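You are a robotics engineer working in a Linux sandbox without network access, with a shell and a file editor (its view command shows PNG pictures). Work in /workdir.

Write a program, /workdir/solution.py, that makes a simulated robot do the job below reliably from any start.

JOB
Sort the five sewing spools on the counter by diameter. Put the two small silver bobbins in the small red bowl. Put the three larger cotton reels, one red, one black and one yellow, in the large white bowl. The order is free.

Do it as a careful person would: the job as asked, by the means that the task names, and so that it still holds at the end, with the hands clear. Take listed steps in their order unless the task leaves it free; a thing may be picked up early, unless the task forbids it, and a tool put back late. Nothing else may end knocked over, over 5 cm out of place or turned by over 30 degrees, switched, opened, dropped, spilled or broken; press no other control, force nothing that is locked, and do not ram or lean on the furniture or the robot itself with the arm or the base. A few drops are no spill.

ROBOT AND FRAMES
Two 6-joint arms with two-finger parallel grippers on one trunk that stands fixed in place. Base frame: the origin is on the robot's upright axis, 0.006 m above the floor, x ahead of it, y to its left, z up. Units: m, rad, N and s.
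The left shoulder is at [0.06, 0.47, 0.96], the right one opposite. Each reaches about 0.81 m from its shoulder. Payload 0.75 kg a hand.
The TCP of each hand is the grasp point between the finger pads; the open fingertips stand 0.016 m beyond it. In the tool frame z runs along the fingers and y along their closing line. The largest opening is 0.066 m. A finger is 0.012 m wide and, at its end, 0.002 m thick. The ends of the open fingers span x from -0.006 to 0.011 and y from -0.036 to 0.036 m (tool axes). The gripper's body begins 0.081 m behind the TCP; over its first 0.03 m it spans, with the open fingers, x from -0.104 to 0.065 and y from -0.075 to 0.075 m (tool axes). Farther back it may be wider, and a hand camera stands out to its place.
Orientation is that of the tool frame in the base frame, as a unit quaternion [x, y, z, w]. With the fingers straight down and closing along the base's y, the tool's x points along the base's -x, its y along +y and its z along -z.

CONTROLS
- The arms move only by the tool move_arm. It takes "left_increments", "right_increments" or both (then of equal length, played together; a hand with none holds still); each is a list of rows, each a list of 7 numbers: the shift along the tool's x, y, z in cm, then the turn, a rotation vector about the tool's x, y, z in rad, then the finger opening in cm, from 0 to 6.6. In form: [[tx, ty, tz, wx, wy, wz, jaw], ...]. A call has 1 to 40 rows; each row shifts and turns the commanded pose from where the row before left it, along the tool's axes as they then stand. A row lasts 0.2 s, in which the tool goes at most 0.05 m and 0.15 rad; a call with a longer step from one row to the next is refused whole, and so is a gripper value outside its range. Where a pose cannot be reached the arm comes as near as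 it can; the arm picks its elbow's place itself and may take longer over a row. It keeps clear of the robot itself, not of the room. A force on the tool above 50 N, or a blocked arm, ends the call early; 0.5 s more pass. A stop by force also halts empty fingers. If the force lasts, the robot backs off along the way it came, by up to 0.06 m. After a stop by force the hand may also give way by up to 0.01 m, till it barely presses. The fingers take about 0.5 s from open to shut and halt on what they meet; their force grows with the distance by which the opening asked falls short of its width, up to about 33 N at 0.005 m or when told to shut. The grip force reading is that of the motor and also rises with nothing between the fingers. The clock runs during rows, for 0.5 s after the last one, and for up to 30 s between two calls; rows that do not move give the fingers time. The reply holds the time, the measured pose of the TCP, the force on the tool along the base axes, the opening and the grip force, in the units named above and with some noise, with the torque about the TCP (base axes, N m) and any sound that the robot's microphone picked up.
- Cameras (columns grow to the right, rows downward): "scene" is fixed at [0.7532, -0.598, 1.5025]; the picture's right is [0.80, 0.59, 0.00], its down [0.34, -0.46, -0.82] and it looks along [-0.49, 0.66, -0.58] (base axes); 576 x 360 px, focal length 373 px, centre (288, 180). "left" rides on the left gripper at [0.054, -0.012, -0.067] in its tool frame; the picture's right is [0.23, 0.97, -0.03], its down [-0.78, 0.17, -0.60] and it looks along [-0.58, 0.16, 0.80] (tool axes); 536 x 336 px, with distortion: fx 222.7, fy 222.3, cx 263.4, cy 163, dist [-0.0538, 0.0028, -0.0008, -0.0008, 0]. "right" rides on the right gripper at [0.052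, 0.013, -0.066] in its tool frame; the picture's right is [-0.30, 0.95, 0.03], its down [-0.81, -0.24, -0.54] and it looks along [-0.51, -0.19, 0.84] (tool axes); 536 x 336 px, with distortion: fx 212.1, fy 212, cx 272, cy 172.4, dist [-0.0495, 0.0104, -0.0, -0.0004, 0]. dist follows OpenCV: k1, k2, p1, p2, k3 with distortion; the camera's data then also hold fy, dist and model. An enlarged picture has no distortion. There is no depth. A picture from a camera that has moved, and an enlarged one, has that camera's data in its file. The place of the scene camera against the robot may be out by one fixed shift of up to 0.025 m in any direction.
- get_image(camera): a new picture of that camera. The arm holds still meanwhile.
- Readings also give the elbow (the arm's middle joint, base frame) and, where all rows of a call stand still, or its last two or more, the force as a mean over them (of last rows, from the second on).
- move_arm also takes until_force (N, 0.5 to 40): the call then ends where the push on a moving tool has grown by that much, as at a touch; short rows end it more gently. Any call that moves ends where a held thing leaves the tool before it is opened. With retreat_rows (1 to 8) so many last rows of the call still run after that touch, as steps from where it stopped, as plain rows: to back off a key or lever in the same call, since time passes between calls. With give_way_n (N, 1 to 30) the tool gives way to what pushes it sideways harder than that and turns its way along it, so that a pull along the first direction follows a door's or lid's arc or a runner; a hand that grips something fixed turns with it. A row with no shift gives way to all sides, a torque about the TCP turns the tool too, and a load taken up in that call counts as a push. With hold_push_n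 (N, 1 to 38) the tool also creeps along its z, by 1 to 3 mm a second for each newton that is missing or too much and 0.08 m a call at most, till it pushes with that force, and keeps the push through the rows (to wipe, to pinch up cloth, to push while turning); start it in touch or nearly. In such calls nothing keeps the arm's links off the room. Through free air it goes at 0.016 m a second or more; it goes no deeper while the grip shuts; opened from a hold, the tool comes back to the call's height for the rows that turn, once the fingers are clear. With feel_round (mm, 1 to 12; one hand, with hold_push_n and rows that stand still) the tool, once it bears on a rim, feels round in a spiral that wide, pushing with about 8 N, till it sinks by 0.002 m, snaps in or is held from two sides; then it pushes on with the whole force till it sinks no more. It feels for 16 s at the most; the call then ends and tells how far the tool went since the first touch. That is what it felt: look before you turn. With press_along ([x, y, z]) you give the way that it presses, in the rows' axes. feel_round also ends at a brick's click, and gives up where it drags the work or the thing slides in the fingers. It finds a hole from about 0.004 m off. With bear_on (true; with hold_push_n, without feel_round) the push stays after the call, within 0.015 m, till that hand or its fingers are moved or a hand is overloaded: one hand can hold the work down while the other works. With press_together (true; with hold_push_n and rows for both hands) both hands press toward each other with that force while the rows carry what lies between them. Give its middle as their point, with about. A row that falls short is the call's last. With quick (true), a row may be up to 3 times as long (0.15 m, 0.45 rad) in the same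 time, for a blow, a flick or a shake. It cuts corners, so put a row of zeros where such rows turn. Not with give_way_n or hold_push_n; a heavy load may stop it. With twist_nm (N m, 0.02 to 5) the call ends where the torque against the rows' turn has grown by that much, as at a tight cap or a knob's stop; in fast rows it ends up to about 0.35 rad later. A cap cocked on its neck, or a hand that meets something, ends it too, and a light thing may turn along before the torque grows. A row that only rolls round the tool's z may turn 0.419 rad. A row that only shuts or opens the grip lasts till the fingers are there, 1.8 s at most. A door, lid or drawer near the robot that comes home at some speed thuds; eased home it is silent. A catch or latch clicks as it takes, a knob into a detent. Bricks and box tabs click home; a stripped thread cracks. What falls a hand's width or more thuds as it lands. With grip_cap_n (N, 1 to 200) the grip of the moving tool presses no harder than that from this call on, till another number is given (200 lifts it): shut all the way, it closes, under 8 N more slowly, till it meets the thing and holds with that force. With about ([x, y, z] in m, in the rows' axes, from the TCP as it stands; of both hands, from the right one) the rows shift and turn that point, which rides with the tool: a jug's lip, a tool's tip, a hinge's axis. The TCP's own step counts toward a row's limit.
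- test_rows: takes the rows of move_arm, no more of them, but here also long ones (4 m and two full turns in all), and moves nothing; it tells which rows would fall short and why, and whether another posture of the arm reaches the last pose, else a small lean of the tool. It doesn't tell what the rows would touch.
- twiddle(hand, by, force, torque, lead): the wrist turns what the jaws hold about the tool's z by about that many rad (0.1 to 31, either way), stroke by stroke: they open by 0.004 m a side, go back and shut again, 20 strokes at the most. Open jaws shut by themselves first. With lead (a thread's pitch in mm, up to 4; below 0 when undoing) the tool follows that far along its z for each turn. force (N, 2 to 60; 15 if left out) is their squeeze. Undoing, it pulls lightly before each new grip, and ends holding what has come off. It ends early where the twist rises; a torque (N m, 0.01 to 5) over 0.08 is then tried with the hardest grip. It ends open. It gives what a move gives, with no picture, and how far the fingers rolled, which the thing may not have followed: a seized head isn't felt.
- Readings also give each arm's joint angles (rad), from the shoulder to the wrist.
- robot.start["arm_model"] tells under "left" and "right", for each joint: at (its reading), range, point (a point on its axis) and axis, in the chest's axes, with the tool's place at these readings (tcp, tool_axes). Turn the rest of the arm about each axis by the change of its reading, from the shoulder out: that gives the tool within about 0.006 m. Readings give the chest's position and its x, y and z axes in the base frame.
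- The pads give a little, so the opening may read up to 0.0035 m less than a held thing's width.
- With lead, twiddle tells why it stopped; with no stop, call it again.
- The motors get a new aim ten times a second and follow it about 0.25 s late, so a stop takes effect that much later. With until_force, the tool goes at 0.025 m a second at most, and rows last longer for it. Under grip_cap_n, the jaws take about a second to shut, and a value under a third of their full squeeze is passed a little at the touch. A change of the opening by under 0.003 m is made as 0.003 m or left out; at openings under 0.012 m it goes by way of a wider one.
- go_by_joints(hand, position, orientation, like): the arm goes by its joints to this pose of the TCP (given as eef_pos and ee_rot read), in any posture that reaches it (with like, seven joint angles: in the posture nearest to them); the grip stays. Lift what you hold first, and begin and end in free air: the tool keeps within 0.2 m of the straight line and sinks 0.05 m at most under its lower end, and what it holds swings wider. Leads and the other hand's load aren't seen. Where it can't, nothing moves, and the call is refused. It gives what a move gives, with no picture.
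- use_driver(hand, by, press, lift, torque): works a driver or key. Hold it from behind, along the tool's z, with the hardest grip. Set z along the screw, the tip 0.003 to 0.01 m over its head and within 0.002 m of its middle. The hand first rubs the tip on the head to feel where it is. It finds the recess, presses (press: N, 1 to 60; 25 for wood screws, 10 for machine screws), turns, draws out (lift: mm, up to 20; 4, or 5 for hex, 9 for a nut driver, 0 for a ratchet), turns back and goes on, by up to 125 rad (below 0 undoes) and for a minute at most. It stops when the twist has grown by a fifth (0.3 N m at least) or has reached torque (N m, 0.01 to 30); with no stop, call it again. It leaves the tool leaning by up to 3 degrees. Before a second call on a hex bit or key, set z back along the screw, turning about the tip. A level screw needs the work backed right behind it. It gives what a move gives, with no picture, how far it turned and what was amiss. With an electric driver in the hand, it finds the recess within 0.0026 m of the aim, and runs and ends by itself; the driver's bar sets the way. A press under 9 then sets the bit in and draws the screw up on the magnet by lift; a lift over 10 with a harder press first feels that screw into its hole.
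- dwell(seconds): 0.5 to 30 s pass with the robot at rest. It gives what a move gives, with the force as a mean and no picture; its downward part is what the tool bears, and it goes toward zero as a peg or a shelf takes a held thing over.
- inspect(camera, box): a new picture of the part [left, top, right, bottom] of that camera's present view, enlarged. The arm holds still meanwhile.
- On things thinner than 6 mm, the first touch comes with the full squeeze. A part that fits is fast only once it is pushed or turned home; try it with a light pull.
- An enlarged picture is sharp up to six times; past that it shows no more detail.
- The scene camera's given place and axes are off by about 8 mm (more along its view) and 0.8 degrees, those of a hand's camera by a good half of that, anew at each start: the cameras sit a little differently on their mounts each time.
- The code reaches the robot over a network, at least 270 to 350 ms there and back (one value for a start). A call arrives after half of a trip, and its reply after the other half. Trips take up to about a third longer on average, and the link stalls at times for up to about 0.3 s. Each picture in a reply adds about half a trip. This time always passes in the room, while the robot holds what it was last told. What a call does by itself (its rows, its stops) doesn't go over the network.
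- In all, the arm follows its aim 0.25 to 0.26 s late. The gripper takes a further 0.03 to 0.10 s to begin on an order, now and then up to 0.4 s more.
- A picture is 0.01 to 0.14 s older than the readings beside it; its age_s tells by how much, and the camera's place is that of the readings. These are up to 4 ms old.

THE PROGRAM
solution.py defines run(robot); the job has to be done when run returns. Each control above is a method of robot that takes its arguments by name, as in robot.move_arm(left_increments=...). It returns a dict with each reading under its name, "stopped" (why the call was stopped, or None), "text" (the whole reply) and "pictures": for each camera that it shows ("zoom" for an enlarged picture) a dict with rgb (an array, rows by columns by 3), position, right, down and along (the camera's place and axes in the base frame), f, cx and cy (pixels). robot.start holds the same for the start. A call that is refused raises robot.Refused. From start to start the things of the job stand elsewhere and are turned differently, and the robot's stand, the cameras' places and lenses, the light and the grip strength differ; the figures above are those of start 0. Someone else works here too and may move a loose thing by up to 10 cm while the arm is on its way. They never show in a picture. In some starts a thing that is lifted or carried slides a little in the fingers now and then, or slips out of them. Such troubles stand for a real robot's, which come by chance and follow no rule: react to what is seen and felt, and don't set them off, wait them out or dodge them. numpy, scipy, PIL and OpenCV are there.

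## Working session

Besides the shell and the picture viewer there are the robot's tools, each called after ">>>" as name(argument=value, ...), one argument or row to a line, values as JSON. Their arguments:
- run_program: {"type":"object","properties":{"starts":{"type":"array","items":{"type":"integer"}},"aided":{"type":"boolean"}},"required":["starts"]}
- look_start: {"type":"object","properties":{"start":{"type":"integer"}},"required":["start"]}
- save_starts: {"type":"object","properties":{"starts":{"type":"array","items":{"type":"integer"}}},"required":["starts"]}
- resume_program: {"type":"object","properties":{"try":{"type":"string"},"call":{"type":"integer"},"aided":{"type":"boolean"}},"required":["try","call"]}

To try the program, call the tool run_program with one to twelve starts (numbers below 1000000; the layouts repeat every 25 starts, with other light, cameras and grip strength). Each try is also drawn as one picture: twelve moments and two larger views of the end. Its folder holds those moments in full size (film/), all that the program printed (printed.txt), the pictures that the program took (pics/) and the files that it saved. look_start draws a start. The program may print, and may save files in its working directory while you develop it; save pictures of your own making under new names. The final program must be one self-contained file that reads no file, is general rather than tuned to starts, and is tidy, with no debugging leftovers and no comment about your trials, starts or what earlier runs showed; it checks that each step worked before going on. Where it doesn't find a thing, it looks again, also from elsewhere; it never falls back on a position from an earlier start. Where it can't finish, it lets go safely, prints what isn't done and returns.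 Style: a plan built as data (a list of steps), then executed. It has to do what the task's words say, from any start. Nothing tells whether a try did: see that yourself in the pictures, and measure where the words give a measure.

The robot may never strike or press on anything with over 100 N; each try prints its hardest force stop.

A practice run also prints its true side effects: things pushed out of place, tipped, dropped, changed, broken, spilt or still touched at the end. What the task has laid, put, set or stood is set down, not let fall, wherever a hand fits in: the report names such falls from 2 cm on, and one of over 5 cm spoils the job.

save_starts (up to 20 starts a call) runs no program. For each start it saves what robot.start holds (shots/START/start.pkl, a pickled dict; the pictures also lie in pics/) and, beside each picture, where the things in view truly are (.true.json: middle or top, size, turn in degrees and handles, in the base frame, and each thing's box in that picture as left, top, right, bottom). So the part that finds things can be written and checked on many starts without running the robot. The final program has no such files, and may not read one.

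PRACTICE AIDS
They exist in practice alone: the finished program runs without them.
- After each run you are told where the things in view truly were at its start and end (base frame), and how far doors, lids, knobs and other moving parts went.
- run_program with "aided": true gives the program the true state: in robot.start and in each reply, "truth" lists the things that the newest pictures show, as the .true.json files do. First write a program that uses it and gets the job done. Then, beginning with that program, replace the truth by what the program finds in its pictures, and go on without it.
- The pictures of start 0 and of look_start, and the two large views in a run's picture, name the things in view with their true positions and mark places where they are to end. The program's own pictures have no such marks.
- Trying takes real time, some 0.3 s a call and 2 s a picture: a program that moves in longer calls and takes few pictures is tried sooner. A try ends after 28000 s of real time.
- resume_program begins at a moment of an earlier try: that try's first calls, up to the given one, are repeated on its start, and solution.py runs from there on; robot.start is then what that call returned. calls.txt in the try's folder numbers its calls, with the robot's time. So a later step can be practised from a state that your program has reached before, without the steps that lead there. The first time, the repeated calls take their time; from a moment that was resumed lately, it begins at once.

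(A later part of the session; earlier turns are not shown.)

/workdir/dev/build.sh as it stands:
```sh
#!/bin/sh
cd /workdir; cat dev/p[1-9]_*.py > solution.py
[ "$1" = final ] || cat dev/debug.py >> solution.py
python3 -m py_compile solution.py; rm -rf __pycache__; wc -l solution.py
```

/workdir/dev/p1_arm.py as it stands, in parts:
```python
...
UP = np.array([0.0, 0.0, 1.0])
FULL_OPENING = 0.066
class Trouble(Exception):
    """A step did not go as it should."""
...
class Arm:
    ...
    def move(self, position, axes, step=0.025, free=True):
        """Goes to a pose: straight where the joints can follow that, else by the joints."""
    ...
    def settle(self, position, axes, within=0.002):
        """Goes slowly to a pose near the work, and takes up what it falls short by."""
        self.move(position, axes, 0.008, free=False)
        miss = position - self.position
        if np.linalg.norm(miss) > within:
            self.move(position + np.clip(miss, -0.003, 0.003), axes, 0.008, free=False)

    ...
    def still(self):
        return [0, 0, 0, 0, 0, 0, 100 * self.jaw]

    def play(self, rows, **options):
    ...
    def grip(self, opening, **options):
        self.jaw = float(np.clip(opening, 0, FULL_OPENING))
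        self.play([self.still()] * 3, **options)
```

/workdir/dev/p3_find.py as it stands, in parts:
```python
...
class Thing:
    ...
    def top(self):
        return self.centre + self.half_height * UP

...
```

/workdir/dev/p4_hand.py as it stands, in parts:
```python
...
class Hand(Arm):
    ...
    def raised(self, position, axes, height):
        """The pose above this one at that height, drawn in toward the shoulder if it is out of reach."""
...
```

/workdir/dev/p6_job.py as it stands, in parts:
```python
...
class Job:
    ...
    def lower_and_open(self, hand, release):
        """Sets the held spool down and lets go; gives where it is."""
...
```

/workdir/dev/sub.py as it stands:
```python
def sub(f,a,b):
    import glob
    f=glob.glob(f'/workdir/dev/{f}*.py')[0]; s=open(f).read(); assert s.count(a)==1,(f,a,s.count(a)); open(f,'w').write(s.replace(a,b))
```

>>> run_program(
  starts=[0,4,15,18,9],
  aided=true,
)

```text
start 0: the program ran to its end; ended at 299 s after 180 calls; force stops 0; side effects: none; picture: runs/010_start0/film.png
truly, at the start (base frame, m): bobbin middle [0.512, -0.065, 0.91], turned 82.0 degrees; dip bowl middle [0.472, -0.277, 0.925], turned 173.0 degrees; bobbin middle [0.449, 0.059, 0.91], turned -62.0 degrees; cotton reel middle [0.622, 0.008, 0.928], turned 120.0 degrees; cereal bowl middle [0.417, 0.256, 0.934], turned 101.0 degrees; cotton reel middle [0.518, 0.229, 0.928], turned 10.0 degrees; cotton reel middle [0.533, 0.172, 0.928], turned -124.0 degrees; milk jug middle [0.603, 0.256, 0.952], turned 178.0 degrees
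truly, at the end (base frame, m): bobbin middle [0.512, -0.065, 0.91], turned 82.0 degrees; dip bowl middle [0.472, -0.277, 0.925], turned 173.0 degrees; bobbin middle [0.447, 0.051, 0.91], turned -49.0 degrees; cotton reel middle [0.622, 0.008, 0.928], turned 120.0 degrees; cereal bowl middle [0.417, 0.256, 0.934], turned 101.0 degrees; cotton reel middle [0.518, 0.229, 0.928], turned 10.0 degrees; cotton reel middle [0.533, 0.172, 0.928], turned -124.0 degrees; milk jug middle [0.603, 0.256, 0.952], turned 178.0 degrees; orange half middle [0.756, 0.029, 0.929], turned 86.0 degrees; small water jug middle [0.671, -0.163, 0.939], turned -177.0 degrees; fruit board middle [0.759, 0.068, 0.908], turned 86.0 degrees; orange half middle [0.762, 0.108, 0.929], turned 86.0 degrees; small glass middle [0.777, 0.211, 0.944], turned 154.0 degrees; egg middle [0.698, -0.249, 0.94], turned 99.0 degrees; baking cabinet top drawer middle [0.543, 0.374, 0.736], slid to 0.0 (shut 0.0, open 0.42); egg middle [0.751, -0.239, 0.941], turned -109.0 degrees
truly, parts that move: baking cabinet top drawer slides from 0 (shut) to 420 (open) mm: 0 at the start, 0 to 0 on the way, 0 at the end
tilt 15 dz 3 F 200 w 19.3 19.3 held True  0
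tilt 10 dz 1 F 200 w 19.3 19.0 held True STUCK 7
    regrip True
    shake True
    press False
tilt 20 dz 3 F 200 w 19.5 19.3 held True  0
tilt 25 dz -1 F 200 w 19.3 19.3 held True  0
tilt 10 dz 5 F 12 w 19.5 19.5 held True  0
tilt 10 dz 1 F 12 w 19.7 19.7 held True  0
tilt 15 dz -1 F 200 w 19.5 19.5 held True  0
tilt 15 dz 1 F 12 w 19.7 19.7 held True  0
tilt 20 dz 1 F 200 w 19.3 19.3 held True  0
tilt 10 dz 3 F 12 w 19.7 19.7 held True  0
tilt 10 dz 5 F 200 w 19.5 19.5 held True  0
tilt 15 dz -1 F 200 w 19.2 19.2 held True  0
tilt 25 dz 3 F 200 w 19.5 19.5 held True  0
tilt 20 dz 1 F 6 w 20.2 20.2 held True  0
calls 180 clock 298.5 cpu 47

start 4: the program ran to its end; ended at 309 s after 182 calls; force stops 0; side effects: none; picture: runs/010_start4/film.png
truly, at the start (base frame, m): bobbin middle [0.443, -0.234, 0.926], turned -9.0 degrees; dip bowl middle [0.485, -0.401, 0.94], turned 108.0 degrees; bobbin middle [0.458, -0.12, 0.926], turned 101.0 degrees; cotton reel middle [0.68, -0.158, 0.944], turned 97.0 degrees; cereal bowl middle [0.548, 0.035, 0.949], turned 91.0 degrees; cotton reel middle [0.533, -0.117, 0.944], turned 53.0 degrees; cotton reel middle [0.603, -0.219, 0.944], turned -43.0 degrees
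truly, at the end (base frame, m): bobbin middle [0.451, -0.245, 0.926], turned 0.0 degrees; dip bowl middle [0.485, -0.401, 0.94], turned 108.0 degrees; cotton reel middle [0.68, -0.158, 0.944], turned 97.0 degrees; cereal bowl middle [0.548, 0.035, 0.949], turned 91.0 degrees; cotton reel middle [0.533, -0.117, 0.944], turned 53.0 degrees; cotton reel middle [0.603, -0.219, 0.944], turned -43.0 degrees; small water jug middle [0.752, -0.334, 0.955], turned 170.0 degrees; orange half middle [0.768, -0.171, 0.945], turned 87.0 degrees; fruit board middle [0.77, -0.131, 0.924], turned 87.0 degrees; orange half middle [0.772, -0.091, 0.945], turned 87.0 degrees; egg tray middle [0.671, -0.528, 0.928], turned -137.0 degrees; milk jug middle [0.738, 0.033, 0.967], turned 154.0 degrees; soda bottle middle [0.878, -0.287, 1.03], turned -65.0 degrees
truly, parts that move: drinks cupboard door turns from 0 (shut) to 100 (open) degrees: 0 at the start, 0 to 0 on the way, 0 at the end
tilt 5 dz 1 F 200 w 19.2 19.2 held True  0
tilt 15 dz 3 F 12 w 19.7 19.7 held True  0
tilt 20 dz 5 F 200 w 19.4 19.4 held True  0
tilt 10 dz 1 F 200 w 19.2 19.2 held True  0
tilt 20 dz 1 F 6 w 19.8 19.8 held True  0
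tilt 15 dz 5 F 200 w 19.4 19.4 held True  0
tilt 15 dz 5 F 6 w 19.8 19.8 held True  0
tilt 10 dz -1 F 200 w 19.2 19.2 held True  0
tilt 25 dz 5 F 12 w 19.7 19.7 held True  0
tilt 10 dz 5 F 6 w 19.8 19.8 held True  0
tilt 20 dz 5 F 6 w 19.8 19.8 held True  0
tilt 15 dz 1 F 6 w 20.0 19.8 held True  0
tilt 5 dz -1 F 6 w 19.8 19.7 held True  0
tilt 5 dz 3 F 12 w 19.8 19.8 held True  0
calls 182 clock 308.1 cpu 50

start 15: the program ran to its end; ended at 298 s after 176 calls; force stops 0; side effects: none; picture: runs/010_start15/film.png
truly, at the start (base frame, m): bobbin middle [0.597, -0.179, 0.906], turned 81.0 degrees; dip bowl middle [0.548, -0.289, 0.921], turned -155.0 degrees; bobbin middle [0.405, -0.009, 0.906], turned 53.0 degrees; cotton reel middle [0.457, 0.008, 0.924], turned 93.0 degrees; cereal bowl middle [0.468, 0.198, 0.93], turned 105.0 degrees; cotton reel middle [0.474, -0.114, 0.924], turned -3.0 degrees; cotton reel middle [0.587, -0.025, 0.924], turned -100.0 degrees
truly, at the end (base frame, m): bobbin middle [0.597, -0.179, 0.906], turned 81.0 degrees; dip bowl middle [0.548, -0.289, 0.921], turned -155.0 degrees; bobbin middle [0.407, -0.003, 0.906], turned 41.0 degrees; cotton reel middle [0.457, 0.008, 0.924], turned 93.0 degrees; cereal bowl middle [0.468, 0.198, 0.93], turned 105.0 degrees; cotton reel middle [0.474, -0.114, 0.924], turned -3.0 degrees; cotton reel middle [0.587, -0.025, 0.924], turned -100.0 degrees; orange half middle [0.702, -0.104, 0.925], turned 56.0 degrees; fruit board middle [0.724, -0.071, 0.904], turned 56.0 degrees; orange half middle [0.747, -0.038, 0.925], turned 56.0 degrees; baking cabinet top drawer middle [0.576, 0.231, 0.731], slid to 0.0393 (shut 0.0, open 0.42); milk jug middle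 [0.748, 0.138, 0.948], turned 161.0 degrees; small water jug middle [0.699, -0.286, 0.935], turned 139.0 degrees; egg middle [0.67, -0.498, 0.937], turned 180.0 degrees; single origin pod middle [0.721, 0.307, 0.919], turned -139.0 degrees; egg middle [0.679, -0.446, 0.936], turned 130.0 degrees
truly, parts that move: baking cabinet top drawer slides from 0 (shut) to 420 (open) mm: 39.3 at the start, 39.3 to 39.3 on the way, 39.3 at the end
tilt 10 dz 3 F 6 w 20.2 20.1 held True  0
tilt 25 dz -1 F 6 w 20.4 20.4 held True  0
tilt 10 dz 3 F 12 w 19.4 19.4 held True  0
tilt 20 dz 5 F 6 w 19.9 19.9 held True  0
tilt 10 dz 1 F 200 w 19.2 19.2 held True  0
tilt 15 dz 1 F 6 w 20.4 20.4 held True  0
tilt 10 dz 5 F 200 w 19.0 19.0 held True  0
tilt 20 dz 1 F 6 w 37.8 0.0 held False  0
tilt 10 dz -1 F 12 w 19.8 19.8 held True  0
tilt 20 dz 1 F 12 w 19.9 19.9 held True  0
tilt 10 dz -1 F 200 w 19.2 19.2 held True  0
tilt 10 dz 5 F 12 w 19.4 19.4 held True  0
tilt 15 dz -1 F 12 w 19.9 19.9 held True  0
tilt 20 dz -1 F 200 w 19.4 19.4 held True  0
calls 176 clock 297.0 cpu 37

start 18: the program ran to its end; ended at 303 s after 169 calls; force stops 0; side effects: none; picture: runs/010_start18/film.png
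truly, at the start (base frame, m): bobbin middle [0.387, -0.046, 0.924], turned 137.0 degrees; dip bowl middle [0.533, -0.16, 0.939], turned -147.0 degrees; bobbin middle [0.576, 0.207, 0.924], turned 174.0 degrees; cotton reel middle [0.573, 0.25, 0.943], turned -109.0 degrees; cereal bowl middle [0.43, 0.3, 0.948], turned 18.0 degrees; cotton reel middle [0.603, 0.156, 0.943], turned -6.0 degrees; cotton reel middle [0.584, 0.03, 0.943], turned -2.0 degrees
truly, at the end (base frame, m): bobbin middle [0.417, -0.074, 0.925], turned 139.0 degrees; dip bowl middle [0.533, -0.16, 0.939], turned -147.0 degrees; bobbin middle [0.576, 0.207, 0.924], turned 174.0 degrees; cotton reel middle [0.573, 0.25, 0.943], turned -109.0 degrees; cereal bowl middle [0.43, 0.3, 0.948], turned 18.0 degrees; cotton reel middle [0.603, 0.156, 0.943], turned -6.0 degrees; cotton reel middle [0.584, 0.03, 0.943], turned -2.0 degrees; small water jug middle [0.713, -0.023, 0.954], turned 151.0 degrees; orange half middle [0.738, 0.091, 0.943], turned 98.0 degrees; fruit board middle [0.732, 0.131, 0.922], turned 98.0 degrees; egg middle [0.764, -0.23, 0.954], turned 31.0 degrees; egg tray middle [0.734, -0.282, 0.926], turned -147.0 degrees; soda bottle middle [0.795, -0.116, 1.028], turned -126.0 degrees; orange half middle [0.727, 0.17, 0.943], turned 98.0 degrees; single origin pod middle [0.644, 0.483, 0.937], turned -166.0 degrees; decaf pod middle [0.657, 0.527, 0.937], turned 154.0 degrees
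truly, parts that move: drinks cupboard door turns from 0 (shut) to 100 (open) degrees: 0 at the start, 0 to 0 on the way, 0 at the end
tilt 10 dz 5 F 6 w 20.0 20.0 held True  0
tilt 20 dz -1 F 6 w 20.3 20.3 held True  0
tilt 5 dz 1 F 200 w 19.2 19.2 held True  0
tilt 15 dz 5 F 200 w 19.2 19.2 held True  0
tilt 20 dz 3 F 6 w 20.0 20.0 held True  0
tilt 15 dz 3 F 200 w 19.2 19.2 held True  0
tilt 15 dz 1 F 6 w 20.0 20.0 held True  0
tilt 20 dz 1 F 6 w 20.0 20.0 held True  0
tilt 10 dz 5 F 200 w 19.2 19.2 held True  0
tilt 15 dz 1 F 200 w 19.2 19.2 held True  0
tilt 5 dz -1 F 6 w 34.1 0.0 held False  0
tilt 15 dz 5 F 200 w 19.5 19.5 held True  0
tilt 10 dz 1 F 200 w 19.2 19.2 held True  0
tilt 15 dz 5 F 6 w 20.0 20.0 held True  0
calls 169 clock 302.7 cpu 50

start 9: the program ran to its end; ended at 284 s after 177 calls; force stops 0; side effects: none; picture: runs/010_start9/film.png
truly, at the start (base frame, m): bobbin middle [0.526, 0.107, 0.907], turned -37.0 degrees; dip bowl middle [0.464, -0.119, 0.922], turned -164.0 degrees; bobbin middle [0.424, 0.015, 0.907], turned -100.0 degrees; cotton reel middle [0.574, 0.04, 0.925], turned 58.0 degrees; cereal bowl middle [0.462, 0.373, 0.931], turned 96.0 degrees; cotton reel middle [0.61, 0.088, 0.925], turned -40.0 degrees; cotton reel middle [0.566, -0.066, 0.925], turned 114.0 degrees; milk jug middle [0.639, 0.264, 0.949], turned -117.0 degrees
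truly, at the end (base frame, m): bobbin middle [0.526, 0.107, 0.907], turned -37.0 degrees; dip bowl middle [0.464, -0.119, 0.922], turned -164.0 degrees; bobbin middle [0.413, 0.0, 0.907], turned -101.0 degrees; cotton reel middle [0.574, 0.04, 0.925], turned 58.0 degrees; cereal bowl middle [0.462, 0.373, 0.931], turned 96.0 degrees; cotton reel middle [0.61, 0.088, 0.925], turned -40.0 degrees; cotton reel middle [0.566, -0.066, 0.925], turned 114.0 degrees; small water jug middle [0.696, -0.091, 0.936], turned -134.0 degrees; milk jug middle [0.639, 0.264, 0.949], turned -117.0 degrees; orange half middle [0.775, 0.053, 0.926], turned 91.0 degrees; fruit board middle [0.774, 0.093, 0.905], turned 91.0 degrees; orange half middle [0.773, 0.133, 0.926], turned 91.0 degrees; egg middle [0.675, -0.284, 0.938], turned 137.0 degrees; egg middle [0.717, -0.252, 0.937], turned 87.0 degrees; egg middle [0.76, -0.22, 0.937], turned 35.0 degrees; egg tray middle [0.734, -0.274, 0.909], turned -143.0 degrees
tilt 10 dz 3 F 6 w 20.5 20.5 held True  0
tilt 15 dz -1 F 200 w 19.1 19.1 held True  0
tilt 20 dz 3 F 200 w 19.1 19.1 held True  0
tilt 20 dz 5 F 200 w 19.1 19.1 held True  0
tilt 15 dz -1 F 200 w 19.1 19.1 held True  0
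tilt 20 dz 1 F 200 w 19.1 19.1 held True  0
tilt 20 dz 3 F 6 w 19.8 19.8 held True  0
tilt 20 dz 1 F 12 w 19.8 19.8 held True  0
tilt 15 dz 3 F 6 w 20.1 20.1 held True  0
tilt 20 dz 5 F 12 w 19.5 19.5 held True  0
tilt 5 dz -1 F 6 w 19.8 19.8 held True  0
tilt 5 dz 1 F 6 w 20.1 19.8 held True  0
tilt 10 dz -1 F 6 w 20.5 20.1 held True  0
tilt 15 dz 5 F 200 w 19.1 19.1 held True  0
calls 177 clock 283.6 cpu 42
```

```bash
cd /workdir/dev; python3 - <<'E'
from sub import sub
sub('p1','''    def grip(self, opening, **options):
        self.jaw = float(np.clip(opening, 0, FULL_OPENING))
        self.play([self.still()] * 3, **options)''','''    def grip(self, opening):
        """Moves the fingers and waits till they are there or have come to a halt."""
        self.jaw = float(np.clip(opening, 0, FULL_OPENING))
        for rows in (3, 1, 1, 2):
            before = self.width
            self.play([self.still()] * rows, grip_cap_n=SQUEEZE)
            if abs(self.width - self.jaw) < 0.0015 or (rows < 3 and abs(self.width - before) < 0.0005):
                break''')
sub('p1','''FULL_OPENING = 0.066
''','''FULL_OPENING = 0.066
SQUEEZE = 12  # N
''')
sub('p4','''    def check_hold(self):''','''    def let_go(self, release):
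        """Sets the spool down and gives it with its new place. Shutting the fingers above it shows that it stayed."""
        spool = self.spool
        for press in (0, 0.004, 0.007, 0.010):
            self.settle(release.position, release.axes)
            self.check_hold()
            position, axes = self.pose
            spool.centre, spool.axis = position + axes @ self.held.centre, axes @ self.held.axis
            self.grip(release.opening)
            if press:
                self.move(position - press * UP, axes, 0.004, free=False)
            self.move(*self.raised(position, axes, spool.top[2] + 0.029), 0.012)
            self.grip(0)
            if self.width < 0.5 * self.held_width:
                self.held = None
                return spool
        raise Trouble(f"the {spool} clings to the {self.side} hand")

    def check_hold(self):''')
sub('p6','''    def lower_and_open(self, hand, release):
        """Sets the held spool down and lets go; gives where it is."""
        hand.settle(release.position, release.axes)
        hand.check_hold()
        position, axes = hand.pose
        spool = hand.spool
        spool.centre, spool.axis = position + axes @ hand.held.centre, axes @ hand.held.axis
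        hand.grip(release.opening)
        hand.held = None
        return spool

''','')
sub('p6','return self.lower_and_open(hand, release)','return hand.let_go(release)')
E
cd ..; dev/build.sh
```

```text
1406 solution.py
```

>>> run_program(
  starts=[0,3,4,5,8,10],
  aided=true,
)

```text
start 0: the program did not end by itself; ended at 387 s after 181 calls; force stops 0; side effects: none; picture: runs/011_start0/film.png
truly, at the start (base frame, m): bobbin middle [0.512, -0.065, 0.91], turned 82.0 degrees; dip bowl middle [0.472, -0.277, 0.925], turned 173.0 degrees; bobbin middle [0.449, 0.059, 0.91], turned -62.0 degrees; cotton reel middle [0.622, 0.008, 0.928], turned 120.0 degrees; cereal bowl middle [0.417, 0.256, 0.934], turned 101.0 degrees; cotton reel middle [0.518, 0.229, 0.928], turned 10.0 degrees; cotton reel middle [0.533, 0.172, 0.928], turned -124.0 degrees; milk jug middle [0.603, 0.256, 0.952], turned 178.0 degrees
truly, at the end (base frame, m): bobbin middle [0.482, -0.274, 0.929], turned 65.0 degrees; dip bowl middle [0.473, -0.277, 0.925], turned 173.0 degrees; bobbin middle [0.485, -0.273, 0.917], turned -140.0 degrees; cotton reel middle [0.407, 0.241, 0.935], turned -108.0 degrees; cereal bowl middle [0.417, 0.256, 0.934], turned 101.0 degrees; cotton reel middle [0.437, 0.256, 0.935], turned 5.0 degrees; cotton reel middle [0.406, 0.275, 0.935], turned -136.0 degrees; decaf pod middle [0.629, 0.478, 0.923], turned 175.0 degrees; intense pod middle [0.625, 0.524, 0.923], turned 135.0 degrees; single origin pod middle [0.633, 0.432, 0.923], turned -145.0 degrees; mild pod middle [0.622, 0.57, 0.923], turned 95.0 degrees; pod tray middle [0.65, 0.503, 0.91], turned -85.0 degrees; milk jug middle [0.606, 0.255, 0.952],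 turned -179.0 degrees; decaf pod middle [0.675, 0.482, 0.923], turned -25.0 degrees; intense pod middle [0.671, 0.528, 0.923], turned -65.0 degrees; single origin pod middle [0.679, 0.436, 0.923], turned 15.0 degrees
truly, parts that move: baking cabinet top drawer slides from 0 (shut) to 420 (open) mm: 0 at the start, 0 to 0 on the way, 0 at the end
Planning anew: the bobbin is not seen in the red bowl.
Planning anew: the bobbin is not where it was.

start 3: the program ran to its end; ended at 756 s after 341 calls; force stops 0; side effects: none; picture: runs/011_start3/film.png
truly, at the start (base frame, m): bobbin middle [0.43, -0.15, 0.911], turned -49.0 degrees; dip bowl middle [0.481, -0.338, 0.925], turned -18.0 degrees; bobbin middle [0.559, 0.071, 0.911], turned 14.0 degrees; cotton reel middle [0.422, -0.001, 0.929], turned 62.0 degrees; cereal bowl middle [0.497, 0.299, 0.934], turned 44.0 degrees; cotton reel middle [0.514, -0.156, 0.929], turned -9.0 degrees; cotton reel middle [0.63, 0.108, 0.929], turned 78.0 degrees; egg middle [0.579, -0.381, 0.941], turned 127.0 degrees; orange half middle [0.641, -0.135, 0.93], turned 76.0 degrees; egg middle [0.621, -0.347, 0.942], turned -80.0 degrees; small water jug middle [0.656, -0.264, 0.94], turned -170.0 degrees; fruit board middle [0.65, -0.096, 0.909], turned 76.0 degrees; orange half middle [0.66, -0.057, 0.93], turned 76.0 degrees; egg middle [0.613, -0.422, 0.941], turned 179.0 degrees
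truly, at the end (base frame, m): bobbin middle [0.492, -0.337, 0.918], turned -104.0 degrees; dip bowl middle [0.482, -0.339, 0.925], turned -19.0 degrees; bobbin middle [0.496, -0.336, 0.93], turned -37.0 degrees; cotton reel middle [0.489, 0.278, 0.936], turned 167.0 degrees; cereal bowl middle [0.497, 0.299, 0.934], turned 44.0 degrees; cotton reel middle [0.517, 0.306, 0.936], turned 50.0 degrees; cotton reel middle [0.486, 0.315, 0.936], turned 50.0 degrees; egg middle [0.579, -0.381, 0.941], turned 127.0 degrees; egg middle [0.613, -0.422, 0.941], turned 179.0 degrees; egg middle [0.621, -0.347, 0.942], turned -80.0 degrees; egg middle [0.646, -0.464, 0.941], turned -131.0 degrees; egg tray middle [0.634, -0.405, 0.913], turned -50.0 degrees; egg middle [0.655, -0.388, 0.942], turned -30.0 degrees; batter jug middle [0.637, -0.647, 0.955], turned 114.0 degrees
Planning anew: the right hand missed the bobbin.
Planning anew: the bobbin is not seen in the red bowl.
Planning anew: the left hand missed the yellow cotton reel.
Planning anew: the left hand missed the black cotton reel.
Planning anew: the left hand missed the black cotton reel.
Planning anew: the yellow cotton reel is not where it was.
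Planning anew: the black cotton reel is not where it was.
Planning anew: the yellow cotton reel is not where it was.
Planning anew: the black cotton reel is not where it was.
Not done: 1 cotton reel(s) not seen in the white bowl.
Not done: 1 bobbin(s) not seen in the red bowl.
calls 341 clock 755.6 cpu 243

start 4: the program ran to its end; ended at 671 s after 296 calls; force stops 0; side effects: none; picture: runs/011_start4/film.png
truly, at the start (base frame, m): bobbin middle [0.443, -0.234, 0.926], turned -9.0 degrees; dip bowl middle [0.485, -0.401, 0.94], turned 108.0 degrees; bobbin middle [0.458, -0.12, 0.926], turned 101.0 degrees; cotton reel middle [0.68, -0.158, 0.944], turned 97.0 degrees; cereal bowl middle [0.548, 0.035, 0.949], turned 91.0 degrees; cotton reel middle [0.533, -0.117, 0.944], turned 53.0 degrees; cotton reel middle [0.603, -0.219, 0.944], turned -43.0 degrees
truly, at the end (base frame, m): bobbin middle [0.5, -0.403, 0.933], turned -50.0 degrees; dip bowl middle [0.488, -0.4, 0.94], turned 109.0 degrees; bobbin middle [0.499, -0.399, 0.945], turned 68.0 degrees; cotton reel middle [0.547, 0.055, 0.951], turned 40.0 degrees; cereal bowl middle [0.549, 0.035, 0.949], turned 91.0 degrees; cotton reel middle [0.571, 0.033, 0.951], turned 66.0 degrees; cotton reel middle [0.543, 0.023, 0.951], turned -79.0 degrees; egg middle [0.614, -0.543, 0.956], turned 142.0 degrees; egg middle [0.653, -0.507, 0.956], turned 92.0 degrees; egg middle [0.692, -0.471, 0.956], turned 40.0 degrees; egg tray middle [0.671, -0.528, 0.928], turned -137.0 degrees; egg middle [0.689, -0.548, 0.957], turned -117.0 degrees
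truly, parts that move: baking cabinet top drawer slides from 0 (shut) to 420 (open) mm: 83.8 at the start, 83.8 to 83.8 on the way, 83.8 at the end
Planning anew: the black cotton reel is not where it was.
Planning anew: the yellow cotton reel is not where it was.
Planning anew: the red cotton reel is not where it was.
Planning anew: the yellow cotton reel is not seen in the white bowl.
Planning anew: the yellow cotton reel is not where it was.
Planning anew: the bobbin is not seen in the red bowl.
Not done: 1 cotton reel(s) not seen in the white bowl.
Not done: 1 bobbin(s) not seen in the red bowl.
calls 296 clock 670.6 cpu 189

start 5: the program ran to its end; ended at 512 s after 238 calls; force stops 0; side effects: none; picture: runs/011_start5/film.png
truly, at the start (base frame, m): bobbin middle [0.546, -0.151, 0.92], turned -5.0 degrees; dip bowl middle [0.587, -0.241, 0.935], turned -101.0 degrees; bobbin middle [0.49, 0.095, 0.92], turned -127.0 degrees; cotton reel middle [0.684, -0.083, 0.938], turned -42.0 degrees; cereal bowl middle [0.517, 0.214, 0.944], turned -178.0 degrees; cotton reel middle [0.592, 0.078, 0.938], turned -163.0 degrees; cotton reel middle [0.641, -0.152, 0.938], turned 63.0 degrees
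truly, at the end (base frame, m): bobbin middle [0.595, -0.239, 0.939], turned 15.0 degrees; dip bowl middle [0.587, -0.241, 0.935], turned -100.0 degrees; bobbin middle [0.599, -0.235, 0.927], turned 147.0 degrees; cotton reel middle [0.51, 0.23, 0.945], turned -37.0 degrees; cereal bowl middle [0.518, 0.213, 0.944], turned -178.0 degrees; cotton reel middle [0.506, 0.193, 0.945], turned -58.0 degrees; cotton reel middle [0.539, 0.215, 0.945], turned 112.0 degrees
truly, parts that move: baking cabinet top drawer slides from 0 (shut) to 420 (open) mm: 0 at the start, 0 to 0 on the way, 0 at the end; egg cooker power switch turns from 0 (shut) to 20 (open) degrees: 0 at the start, 0 to 0 on the way, 0 at the end
Planning anew: the bobbin is not seen in the red bowl.
Planning anew: the bobbin is not where it was.
calls 238 clock 511.5 cpu 135

start 8: the program ran to its end; ended at 477 s after 215 calls; force stops 0; side effects: none; picture: runs/011_start8/film.png
truly, at the start (base frame, m): bobbin middle [0.35, 0.104, 0.924], turned -144.0 degrees; dip bowl middle [0.458, -0.209, 0.938], turned 170.0 degrees; bobbin middle [0.302, 0.187, 0.924], turned 102.0 degrees; cotton reel middle [0.371, 0.064, 0.942], turned 169.0 degrees; cereal bowl middle [0.411, 0.399, 0.947], turned -114.0 degrees; cotton reel middle [0.359, 0.019, 0.942], turned -4.0 degrees; cotton reel middle [0.395, 0.215, 0.942], turned 152.0 degrees; egg middle [0.562, -0.294, 0.954], turned 147.0 degrees; milk jug middle [0.628, 0.347, 0.965], turned 141.0 degrees; egg middle [0.607, -0.322, 0.954], turned -161.0 degrees; orange half middle [0.585, 0.088, 0.943], turned 50.0 degrees; egg middle [0.59, -0.248, 0.955], turned -61.0 degrees; batter jug middle [0.665, -0.475, 0.968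], turned 124.0 degrees; orange half middle [0.637, 0.149, 0.943], turned 50.0 degrees; fruit board middle [0.611, 0.118, 0.922], turned 50.0 degrees; egg middle [0.653, -0.349, 0.954], turned -111.0 degrees
truly, at the end (base frame, m): bobbin middle [0.457, -0.209, 0.931], turned -174.0 degrees; dip bowl middle [0.459, -0.209, 0.938], turned 168.0 degrees; bobbin middle [0.469, -0.199, 0.931], turned 82.0 degrees; cotton reel middle [0.408, 0.38, 0.949], turned -124.0 degrees; cereal bowl middle [0.412, 0.399, 0.947], turned -114.0 degrees; cotton reel middle [0.396, 0.41, 0.949], turned -4.0 degrees; cotton reel middle [0.435, 0.4, 0.949], turned -164.0 degrees; mild pod middle [0.504, 0.626, 0.937], turned 127.0 degrees; intense pod middle [0.532, 0.59, 0.937], turned 167.0 degrees; decaf pod middle [0.56, 0.553, 0.937], turned -153.0 degrees; single origin pod middle [0.588, 0.517, 0.937], turned -113.0 degrees; pod tray middle [0.564, 0.585, 0.924], turned -53.0 degrees; mild pod middle [0.54, 0.654, 0.937], turned -73.0 degrees; intense pod middle [0.568, 0.618, 0.937], turned -33.0 degrees; egg middle [0.562, -0.294, 0.954], turned 147.0 degrees; decaf pod middle [0.596, 0.581, 0.937], turned 7.0 degrees
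truly, parts that move: baking cabinet top drawer slides from 0 (shut) to 420 (open) mm: 0 at the start, 0 to 0 on the way, 0 at the end
Planning anew: the bobbin is not seen in the red bowl.
Planning anew: the bobbin is not where it was.
Not done: 1 cotton reel(s) not seen in the white bowl.
Not done: 1 bobbin(s) not seen in the red bowl.
calls 215 clock 476.7 cpu 136

start 10: the program ran to its end; ended at 447 s after 185 calls; force stops 0; side effects: none; picture: runs/011_start10/film.png
truly, at the start (base frame, m): bobbin middle [0.287, -0.733, 0.926], turned 105.0 degrees; dip bowl middle [0.208, -0.641, 0.94], turned -102.0 degrees; bobbin middle [0.488, -0.464, 0.926], turned 115.0 degrees; cotton reel middle [0.383, -0.55, 0.944], turned -5.0 degrees; cereal bowl middle [0.582, -0.324, 0.949], turned 51.0 degrees; cotton reel middle [0.458, -0.667, 0.944], turned -51.0 degrees; cotton reel middle [0.373, -0.682, 0.944], turned -108.0 degrees; orange half middle [0.556, -0.622, 0.945], turned 88.0 degrees; milk jug middle [0.635, -0.489, 0.967], turned 136.0 degrees; fruit board middle [0.554, -0.662, 0.924], turned 88.0 degrees; orange half middle [0.553, -0.702, 0.945], turned 88.0 degrees
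truly, at the end (base frame, m): bobbin middle [0.216, -0.652, 0.933], turned 105.0 degrees; dip bowl middle [0.209, -0.643, 0.94], turned -99.0 degrees; bobbin middle [0.215, -0.652, 0.945], turned 62.0 degrees; cotton reel middle [0.6, -0.308, 0.951], turned 43.0 degrees; cereal bowl middle [0.583, -0.324, 0.949], turned 51.0 degrees; cotton reel middle [0.562, -0.319, 0.951], turned -80.0 degrees; cotton reel middle [0.585, -0.346, 0.951], turned 47.0 degrees; orange half middle [0.556, -0.622, 0.945], turned 88.0 degrees; milk jug middle [0.635, -0.489, 0.967], turned 136.0 degrees; fruit board middle [0.554, -0.662, 0.924], turned 88.0 degrees; orange half middle [0.553, -0.702, 0.945], turned 88.0 degrees
truly, parts that move: baking cabinet top drawer slides from 0 (shut) to 420 (open) mm: 60.7 at the start, 60.7 to 60.7 on the way, 60.7 at the end; milk frother start button slides from 0 (shut) to 2 (open) mm: -0 at the start, -0 to -0 on the way, -0 at the end
Planning anew: the yellow cotton reel is not where it was.
Planning anew: the bobbin is not seen in the red bowl.
Not done: 1 bobbin(s) not seen in the red bowl.
calls 185 clock 446.7 cpu 141
```

```bash
cd /workdir; free -m; cat /sys/fs/cgroup/memory.max /sys/fs/cgroup/memory.events 2>/dev/null; tail -12 runs/011_start0/log.txt | cut -c1-220; ls runs/011_start0; echo; grep -v -e settled -e 'CHECK_BOWL' -e ' PUT' runs/011_start3/log.txt | head -120 | cut -c1-210
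```

```text
               total        used        free      shared  buff/cache   available
Mem:            3984         328        3531          13         346        3656
Swap:              0           0           0
[155 334s]   release tilt 23 swing 0 open 30 cost 4.48 at [ 482. -275.  942.]
[157 339s]   carried at 69.8 w 20.2
[159 339s]   seen red [ 474. -278.  923.] s0.98 err[ 1.1 -0.5 -2.1] t0 level 901.9 skew [-1.9 -0.5 -1.2]
[159 339s]   release tilt 23 swing 0 open 30 cost 4.64 at [ 482. -274.  943.]
[161 345s]   settled [ 0.7  0.2 -0.4] [-0.1 -0.1  0.1]
[164 352s] CHECK_BOWL right red [ 474. -278.  923.] s0.9 None None
[168 356s]   seen red [ 474. -279.  924.] s0.98 err[ 0.9 -1.7 -1.1] t0 level 902.0 skew [-1.9 -0.5 -1.3]
[169 356s]   in bowl: bob [ 482. -275.  931.] s0.90 err[-0.3 -1.1  2.1] t0 | bob [ 486. -274.  916.] s0.93 err[ 1.  -1.  -0.5] t0 UNSEEN
[169 356s] >> Planning anew: the bobbin is not seen in the red bowl.
[169 356s] PICK left bob [452.  57. 908.] s0.71 e right None
[176 372s] >> Planning anew: the bobbin is not where it was.
[176 372s] SURVEY None None None None
calls.txt
film
film.png
log.txt
pics
printed.txt
solution.py

[0 0s] SURVEY None None None None
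[9 7s]   scene: whi [510. 323. 941.] s0.84  | red [ 496. -333.  932.] s0.83  | cot [433.  16. 936.] s0.88  | cot [ 527. -146.  936.] s0.92  | bob [ 442. -140.  918.] s0.83  | cot [645. 126. 936.] s0.88  | bob [
[12 24s]   seen red [ 484. -340.  933.] s0.98 err[ 3.2 -2.5  7.6] t0 level 912.1 skew [ 0.8 -0.9  0. ]
[13 24s]   in bowl: 
[18 38s]   seen whi [497. 298. 937.] s0.96 err[ 0.1 -1.   2.9] t0 level 907.4 skew [-0.4  0.1  0. ]
[19 38s]   in bowl: 
[19 38s] LOOK_OVER right None None [ 0.5 -0.   0.9]
[22 49s]   known: whi [497. 298. 937.] s0.96 err[ 0.1 -1.   2.9] t0 | red [ 484. -340.  933.] s0.98 err[ 3.2 -2.5  7.6] t0 | cot [433.  -2. 931.] s0.89 err[10.7 -0.7  2.4] t0 | cot [ 522. -159.  931.] s0.92 err
[22 49s] PICK right cot [ 522. -159.  931.] s0.9 left None
[25 53s]   seen cot [ 516. -155.  928.] s0.92 err[ 2.4  1.3 -1.2] t0 level 905.1 skew [-1.5  0.1  0.3]
[25 53s]   grasp tilt 30 swing 0 open 53 cost 0.58 at [ 516. -155.  945.]
[28 60s]   seen cot [ 513. -152.  929.] s0.95 err[-1.2  3.8  0.1] t0 level 905.0 skew [-2.2  0.7 -1.6]
[32 73s]   took 26.0 [ 7.2  0.  12.7]
[32 73s] SET_DOWN right cot [ 513. -152.  929.] s0.9 left None
[32 73s]   release tilt 30 swing 0 open 36 cost 1.69 at [448.  77. 945.]
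[34 78s]   carried at 98.9 w 26.0
[35 78s]   release tilt 30 swing 0 open 36 cost 1.69 at [448.  77. 945.]
[41 92s] PICK left cot [448.  76. 930.] s0.95 e None None
[46 104s]   seen cot [449.  71. 928.] s0.95 err[-0.2 -0.6 -0.8] t0 level 904.9 skew [-0.1  0.8 -0.1]
[46 104s]   grasp tilt 5 swing 0 open 53 cost 0.02 at [450.  70. 945.]
[49 110s]   seen cot [449.  72. 929.] s0.95 err[ 0.2  0.1 -0.4] t0 level 904.7 skew [-0.2  0.8 -0.6]
[53 122s]   took 26.0 [ 3.3  0.  14.9]
[53 122s]   release tilt 5 swing 15 open 36 cost 0.54 at [525. 296. 952.]
[55 127s]   carried at 110.0 w 26.0
[57 127s]   seen whi [497. 299. 936.] s0.96 err[ 0.1 -0.4  1.9] t0 level 904.9 skew [-0.2  0.7 -0.9]
[57 127s]   release tilt 5 swing 15 open 36 cost 0.58 at [520. 302. 952.]
[66 145s]   seen whi [497. 298. 937.] s0.97 err[ 0.1 -1.1  2.7] t0 level 905.2 skew [-0.2  0.7 -1.1]
[67 145s]   in bowl: cot [520. 305. 934.] s0.81 err[ 2.9 -0.7 -1.7] t0
[67 145s] PICK left cot [430.   2. 929.] s0.89 e None None
[70 153s]   seen cot [422.  -1. 929.] s0.96 err[-0.5 -0.2 -0.1] t0 level 905.1 skew [-0.2  0.8 -1.1]
[70 153s]   grasp tilt 15 swing 0 open 53 cost 0.14 at [422.  -2. 946.]
[73 158s]   seen cot [422.  -2. 929.] s0.96 err[-0.2 -0.5  0.1] t0 level 905.1 skew [-0.1  0.8 -1.3]
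[77 168s]   took 26.0 [ 3.9  0.  11.4]
[77 168s]   release tilt 15 swing 75 open 36 cost 1.98 at [490. 279. 950.]
[79 176s]   carried at 106.3 w 26.0
[81 176s]   seen whi [496. 297. 935.] s0.97 err[-0.8 -2.1  1. ] t0 level 905.1 skew [-0.1  0.8 -1.2]
[81 176s]   release tilt 15 swing 75 open 36 cost 2.17 at [489. 278. 949.]
[91 196s]   seen whi [496. 298. 937.] s0.98 err[-0.6 -0.9  2.6] t0 level 905.2 skew [-0.1  0.7 -1.1]
[92 196s]   in bowl: cot [519. 305. 935.] s0.85 err[ 1.8 -0.6 -1.4] t0 | cot [490. 277. 935.] s0.85 err[ 0.5 -1.3 -1. ] t0
[92 196s] PICK left cot [650. 106. 931.] s0.88 e left None
[95 204s]   seen cot [629. 108. 929.] s0.96 err[-0.9  0.1 -0.1] t0 level 905.2 skew [-0.1  0.8 -1.1]
[95 204s]   grasp tilt 35 swing 10 open 53 cost 0.76 at [629. 108. 946.]
[98 210s]   seen cot [630. 108. 929.] s0.97 err[-0.4 -0.  -0.1] t0 level 905.1 skew [-0.1  0.8 -1.3]
[102 221s]   took 25.8 [11.7  0.  12.9]
[102 221s] SET_DOWN left cot [630. 108. 929.] s0.97 e left None
[102 221s]   release tilt 35 swing 0 open 36 cost 0.59 at [457. 132. 948.]
[104 225s]   carried at 72.6 w 25.8
[105 225s]   release tilt 35 swing 0 open 36 cost 0.59 at [457. 132. 948.]
[110 238s] PICK left cot [456. 132. 930.] s0.97 e None None
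[114 242s]   seen cot [452. 134. 929.] s0.97 err[-0.6 -0.6 -0.4] t0 level 905.1 skew [-0.1  0.8 -1.2]
[114 242s]   grasp tilt 5 swing 0 open 53 cost 0.02 at [454. 133. 945.]
[117 248s]   seen cot [453. 134. 929.] s0.97 err[-0.  -1.  -0.1] t0 level 905.0 skew [-0.1  0.8 -1.1]
[121 260s]   took 26.0 [ 3.5 -0.  14.1]
[121 260s]   release tilt 5 swing -30 open 36 cost 3.16 at [485. 313. 952.]
[123 265s]   carried at 109.9 w 26.0
[125 265s]   seen whi [497. 298. 937.] s0.98 err[-0.1 -0.7  2.8] t0 level 905.2 skew [-0.1  0.8 -1.1]
[125 265s]   release tilt 5 swing -30 open 36 cost 3.17 at [485. 313. 952.]
[135 285s]   seen whi [496. 299. 936.] s0.98 err[-1.5 -0.3  1.9] t0 level 905.3 skew [-0.1  0.7 -1.1]
[136 285s]   in bowl: cot [488. 277. 934.] s0.89 err[-0.5 -0.7 -1.8] t0 | cot [486. 315. 935.] s0.85 err[-0.2 -0.2 -0.6] t0 | cot [515. 307. 936.] s0.62 err[-1.9  0.6 -0.1] t0
[136 285s] PICK right bob [ 433. -146.  911.] s0.9 None None
[140 298s]   seen bob [ 431. -148.  910.] s0.94 err[ 0.9  1.5 -0.9] t0 level 904.8 skew [-2.3  0.7 -1.6]
[140 298s]   grasp tilt 5 swing 0 open 44 cost 0.02 at [ 432. -147.  923.]
[143 304s]   seen bob [ 431. -148.  910.] s0.94 err[ 1.4  2.1 -0.7] t0 level 904.7 skew [-2.3  0.7 -1.6]
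[148 318s] >> Planning anew: the right hand missed the bobbin.
[148 318s] PICK right bob [ 431. -148.  910.] s0.9 None None
[152 322s]   seen bob [ 373. -140.  910.] s0.94 err[ 1.   1.  -1.1] t0 level 904.6 skew [-2.2  0.6 -2.1]
[152 322s]   grasp tilt 5 swing 20 open 44 cost 0.05 at [ 374. -138.  923.]
[155 328s]   seen bob [ 373. -140.  910.] s0.94 err[ 1.1  1.5 -0.6] t0 level 904.6 skew [-2.2  0.6 -2. ]
[159 340s]   took 20.0 [ 2.8 -0.  10.8]
[159 340s]   release tilt 13 swing 0 open 30 cost 4.42 at [ 499. -335.  931.]
[161 346s]   carried at 69.4 w 19.8
[163 346s]   seen red [ 481. -337.  926.] s0.98 err[0.4 1.2 0.6] t0 level 904.6 skew [-2.2  0.6 -1.8]
[163 346s]   release tilt 13 swing 0 open 30 cost 3.69 at [ 492. -334.  931.]
[172 364s]   seen red [ 484. -338.  924.] s0.99 err[ 2.2  1.3 -1.1] t0 level 904.6 skew [-2.3  0.6 -1.9]
[173 364s]   in bowl: bob [ 494. -336.  916.] s0.95 err[ 1.8  0.9 -1.6] t0
[173 364s] PICK left bob [558.  70. 911.] s0.82 e right None
[178 378s]   seen bob [559.  70. 910.] s0.90 err[-0.2 -0.6 -1.3] t0 level 905.1 skew [-0.1  0.7 -1. ]
[178 378s]   grasp tilt 20 swing 0 open 44 cost 0.24 at [558.  71. 924.]
[181 384s]   seen bob [560.  70. 911.] s0.90 err[ 0.9 -0.7  0.4] t0 level 905.1 skew [-0.2  0.8 -1. ]
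[186 396s]   took 20.0 [ 3.4 -0.  11.7]
[186 396s] SET_DOWN left bob [560.  70. 911.] s0.90 e right None
[186 396s]   release tilt 20 swing 0 open 30 cost 1.04 at [417. -35. 924.]
[188 401s]   carried at 48.6 w 19.8
[189 401s]   release tilt 20 swing 0 open 30 cost 1.04 at [417. -35. 924.]
[194 413s] PICK right bob [418. -35. 912.] s0.90 e None None
[199 425s]   seen bob [417. -30. 910.] s0.90 err[-0.1  2.6 -0.5] t0 level 904.6 skew [-2.3  0.6 -1.9]
[199 425s]   grasp tilt 5 swing 0 open 44 cost 0.02 at [418. -29. 923.]
[202 430s]   seen bob [417. -30. 911.] s0.91 err[-0.2  2.5 -0.1] t0 level 904.6 skew [-2.3  0.6 -1.9]
[207 442s]   took 19.6 [ 2.5  0.  12.7]
[207 442s]   release tilt 21 swing 0 open 30 cost 3.71 at [ 492. -335.  945.]
[209 448s]   carried at 71.7 w 19.6
[211 448s]   seen red [ 483. -337.  926.] s0.99 err[1.3 1.6 0.9] t0 level 904.7 skew [-2.3  0.6 -1.9]
[211 448s]   release tilt 21 swing 0 open 30 cost 3.70 at [ 491. -335.  945.]
[220 466s]   seen red [ 484. -338.  924.] s0.99 err[ 1.6  1.  -0.9] t0 level 904.5 skew [-2.4  0.7 -2.1]
[221 466s]   in bowl: bob [ 498. -335.  928.] s0.95 err[ 2.   1.4 -1.8] t0 | bob [ 493. -336.  916.] s0.95 err[ 1.2  0.7 -1.6] t0 UNSEEN
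[221 466s] >> Planning anew: the bobbin is not seen in the red bowl.
[221 466s] SURVEY None None None None
[231 475s]   scene: whi [496. 299. 936.] s0.98  | red [ 484. -338.  924.] s0.99  | cot [672. 311. 929.] s0.65 
[234 493s]   seen whi [496. 298. 937.] s0.98 err[-0.6 -1.   2.6] t0 level 905.2 skew [-0.2  0.7 -1. ]
[235 493s]   in bowl: cot [490. 277. 935.] s0.88 err[ 0.5 -1.1 -1. ] t0 | cot [487. 314. 936.] s0.83 err[ 0.6 -0.8 -0.1] t0 | cot [516. 306. 936.] s0.62 err[-1.  -0.1 -0.1] t0 UNSEEN
[235 493s] PICK left cot [672. 311. 929.] s0.65 e None None
[238 501s]   seen cot [680. 317. 939.] s0.67 err[162.8  10.8   2.9] t0 level 905.4 skew [-0.2  0.9 -0.8]
[238 501s]   grasp tilt 25 swing 0 open 53 cost 3.38 at [680. 317. 956.]
[243 510s]   seen cot [685. 318. 932.] s0.67 err[168.3  11.8  -3.5] t0 level 905.6 skew [-0.3  0.9 -1.3]
[249 528s] >> Planning anew: the left hand missed the yellow cotton reel.
[249 528s] PICK left cot [726. 311. 929.] s0.69 e left None
[255 533s]   seen cot [683. 316. 941.] s0.69 err[165.9  10.    5. ] t0 level 905.7 skew [-0.3  1.1 -1.1]
[255 533s]   grasp tilt 25 swing 0 open 53 cost 3.67 at [683. 316. 958.]
[259 545s]   seen cot [685. 315. 932.] s0.69 err[168.3   9.3  -3.6] t0 level 906.3 skew [-0.3  1.1 -1.1]
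[265 560s] >> Planning anew: the left hand missed the black cotton reel.
[265 560s] PICK left cot [685. 315. 932.] s0.69 e None None
[271 566s]   seen cot [679. 314. 944.] s0.69 err[162.3   8.2   7.7] t0 level 907.0 skew [-0.5  1.2 -0.9]
[271 566s]   grasp tilt 25 swing 20 open 53 cost 0.69 at [680. 314. 961.]
[274 576s]   seen cot [686. 309. 932.] s0.70 err[169.2   2.9  -3.5] t0 level 907.7 skew [-0.6  1.3  0.1]
[274 576s]   grasp tilt 35 swing 40 open 53 cost 1.19 at [686. 309. 950.]
[277 586s]   seen cot [687. 304. 928.] s0.70 err[170.2  -1.6  -8.3] t0 level 907.8 skew [-0.8  1.2  0.5]
[282 600s] >> Planning anew: the left hand missed the black cotton reel.
[282 600s] PICK left cot [701. 397. 930.] s0.71 e None None
[288 607s]   seen cot [691. 407. 940.] s0.71 err[173.6 101.4   4.5] t0 level 908.3 skew [-0.7  1.4  0.3]
[288 607s]   grasp tilt 25 swing 0 open 43 cost 0.89 at [691. 407. 958.]
```

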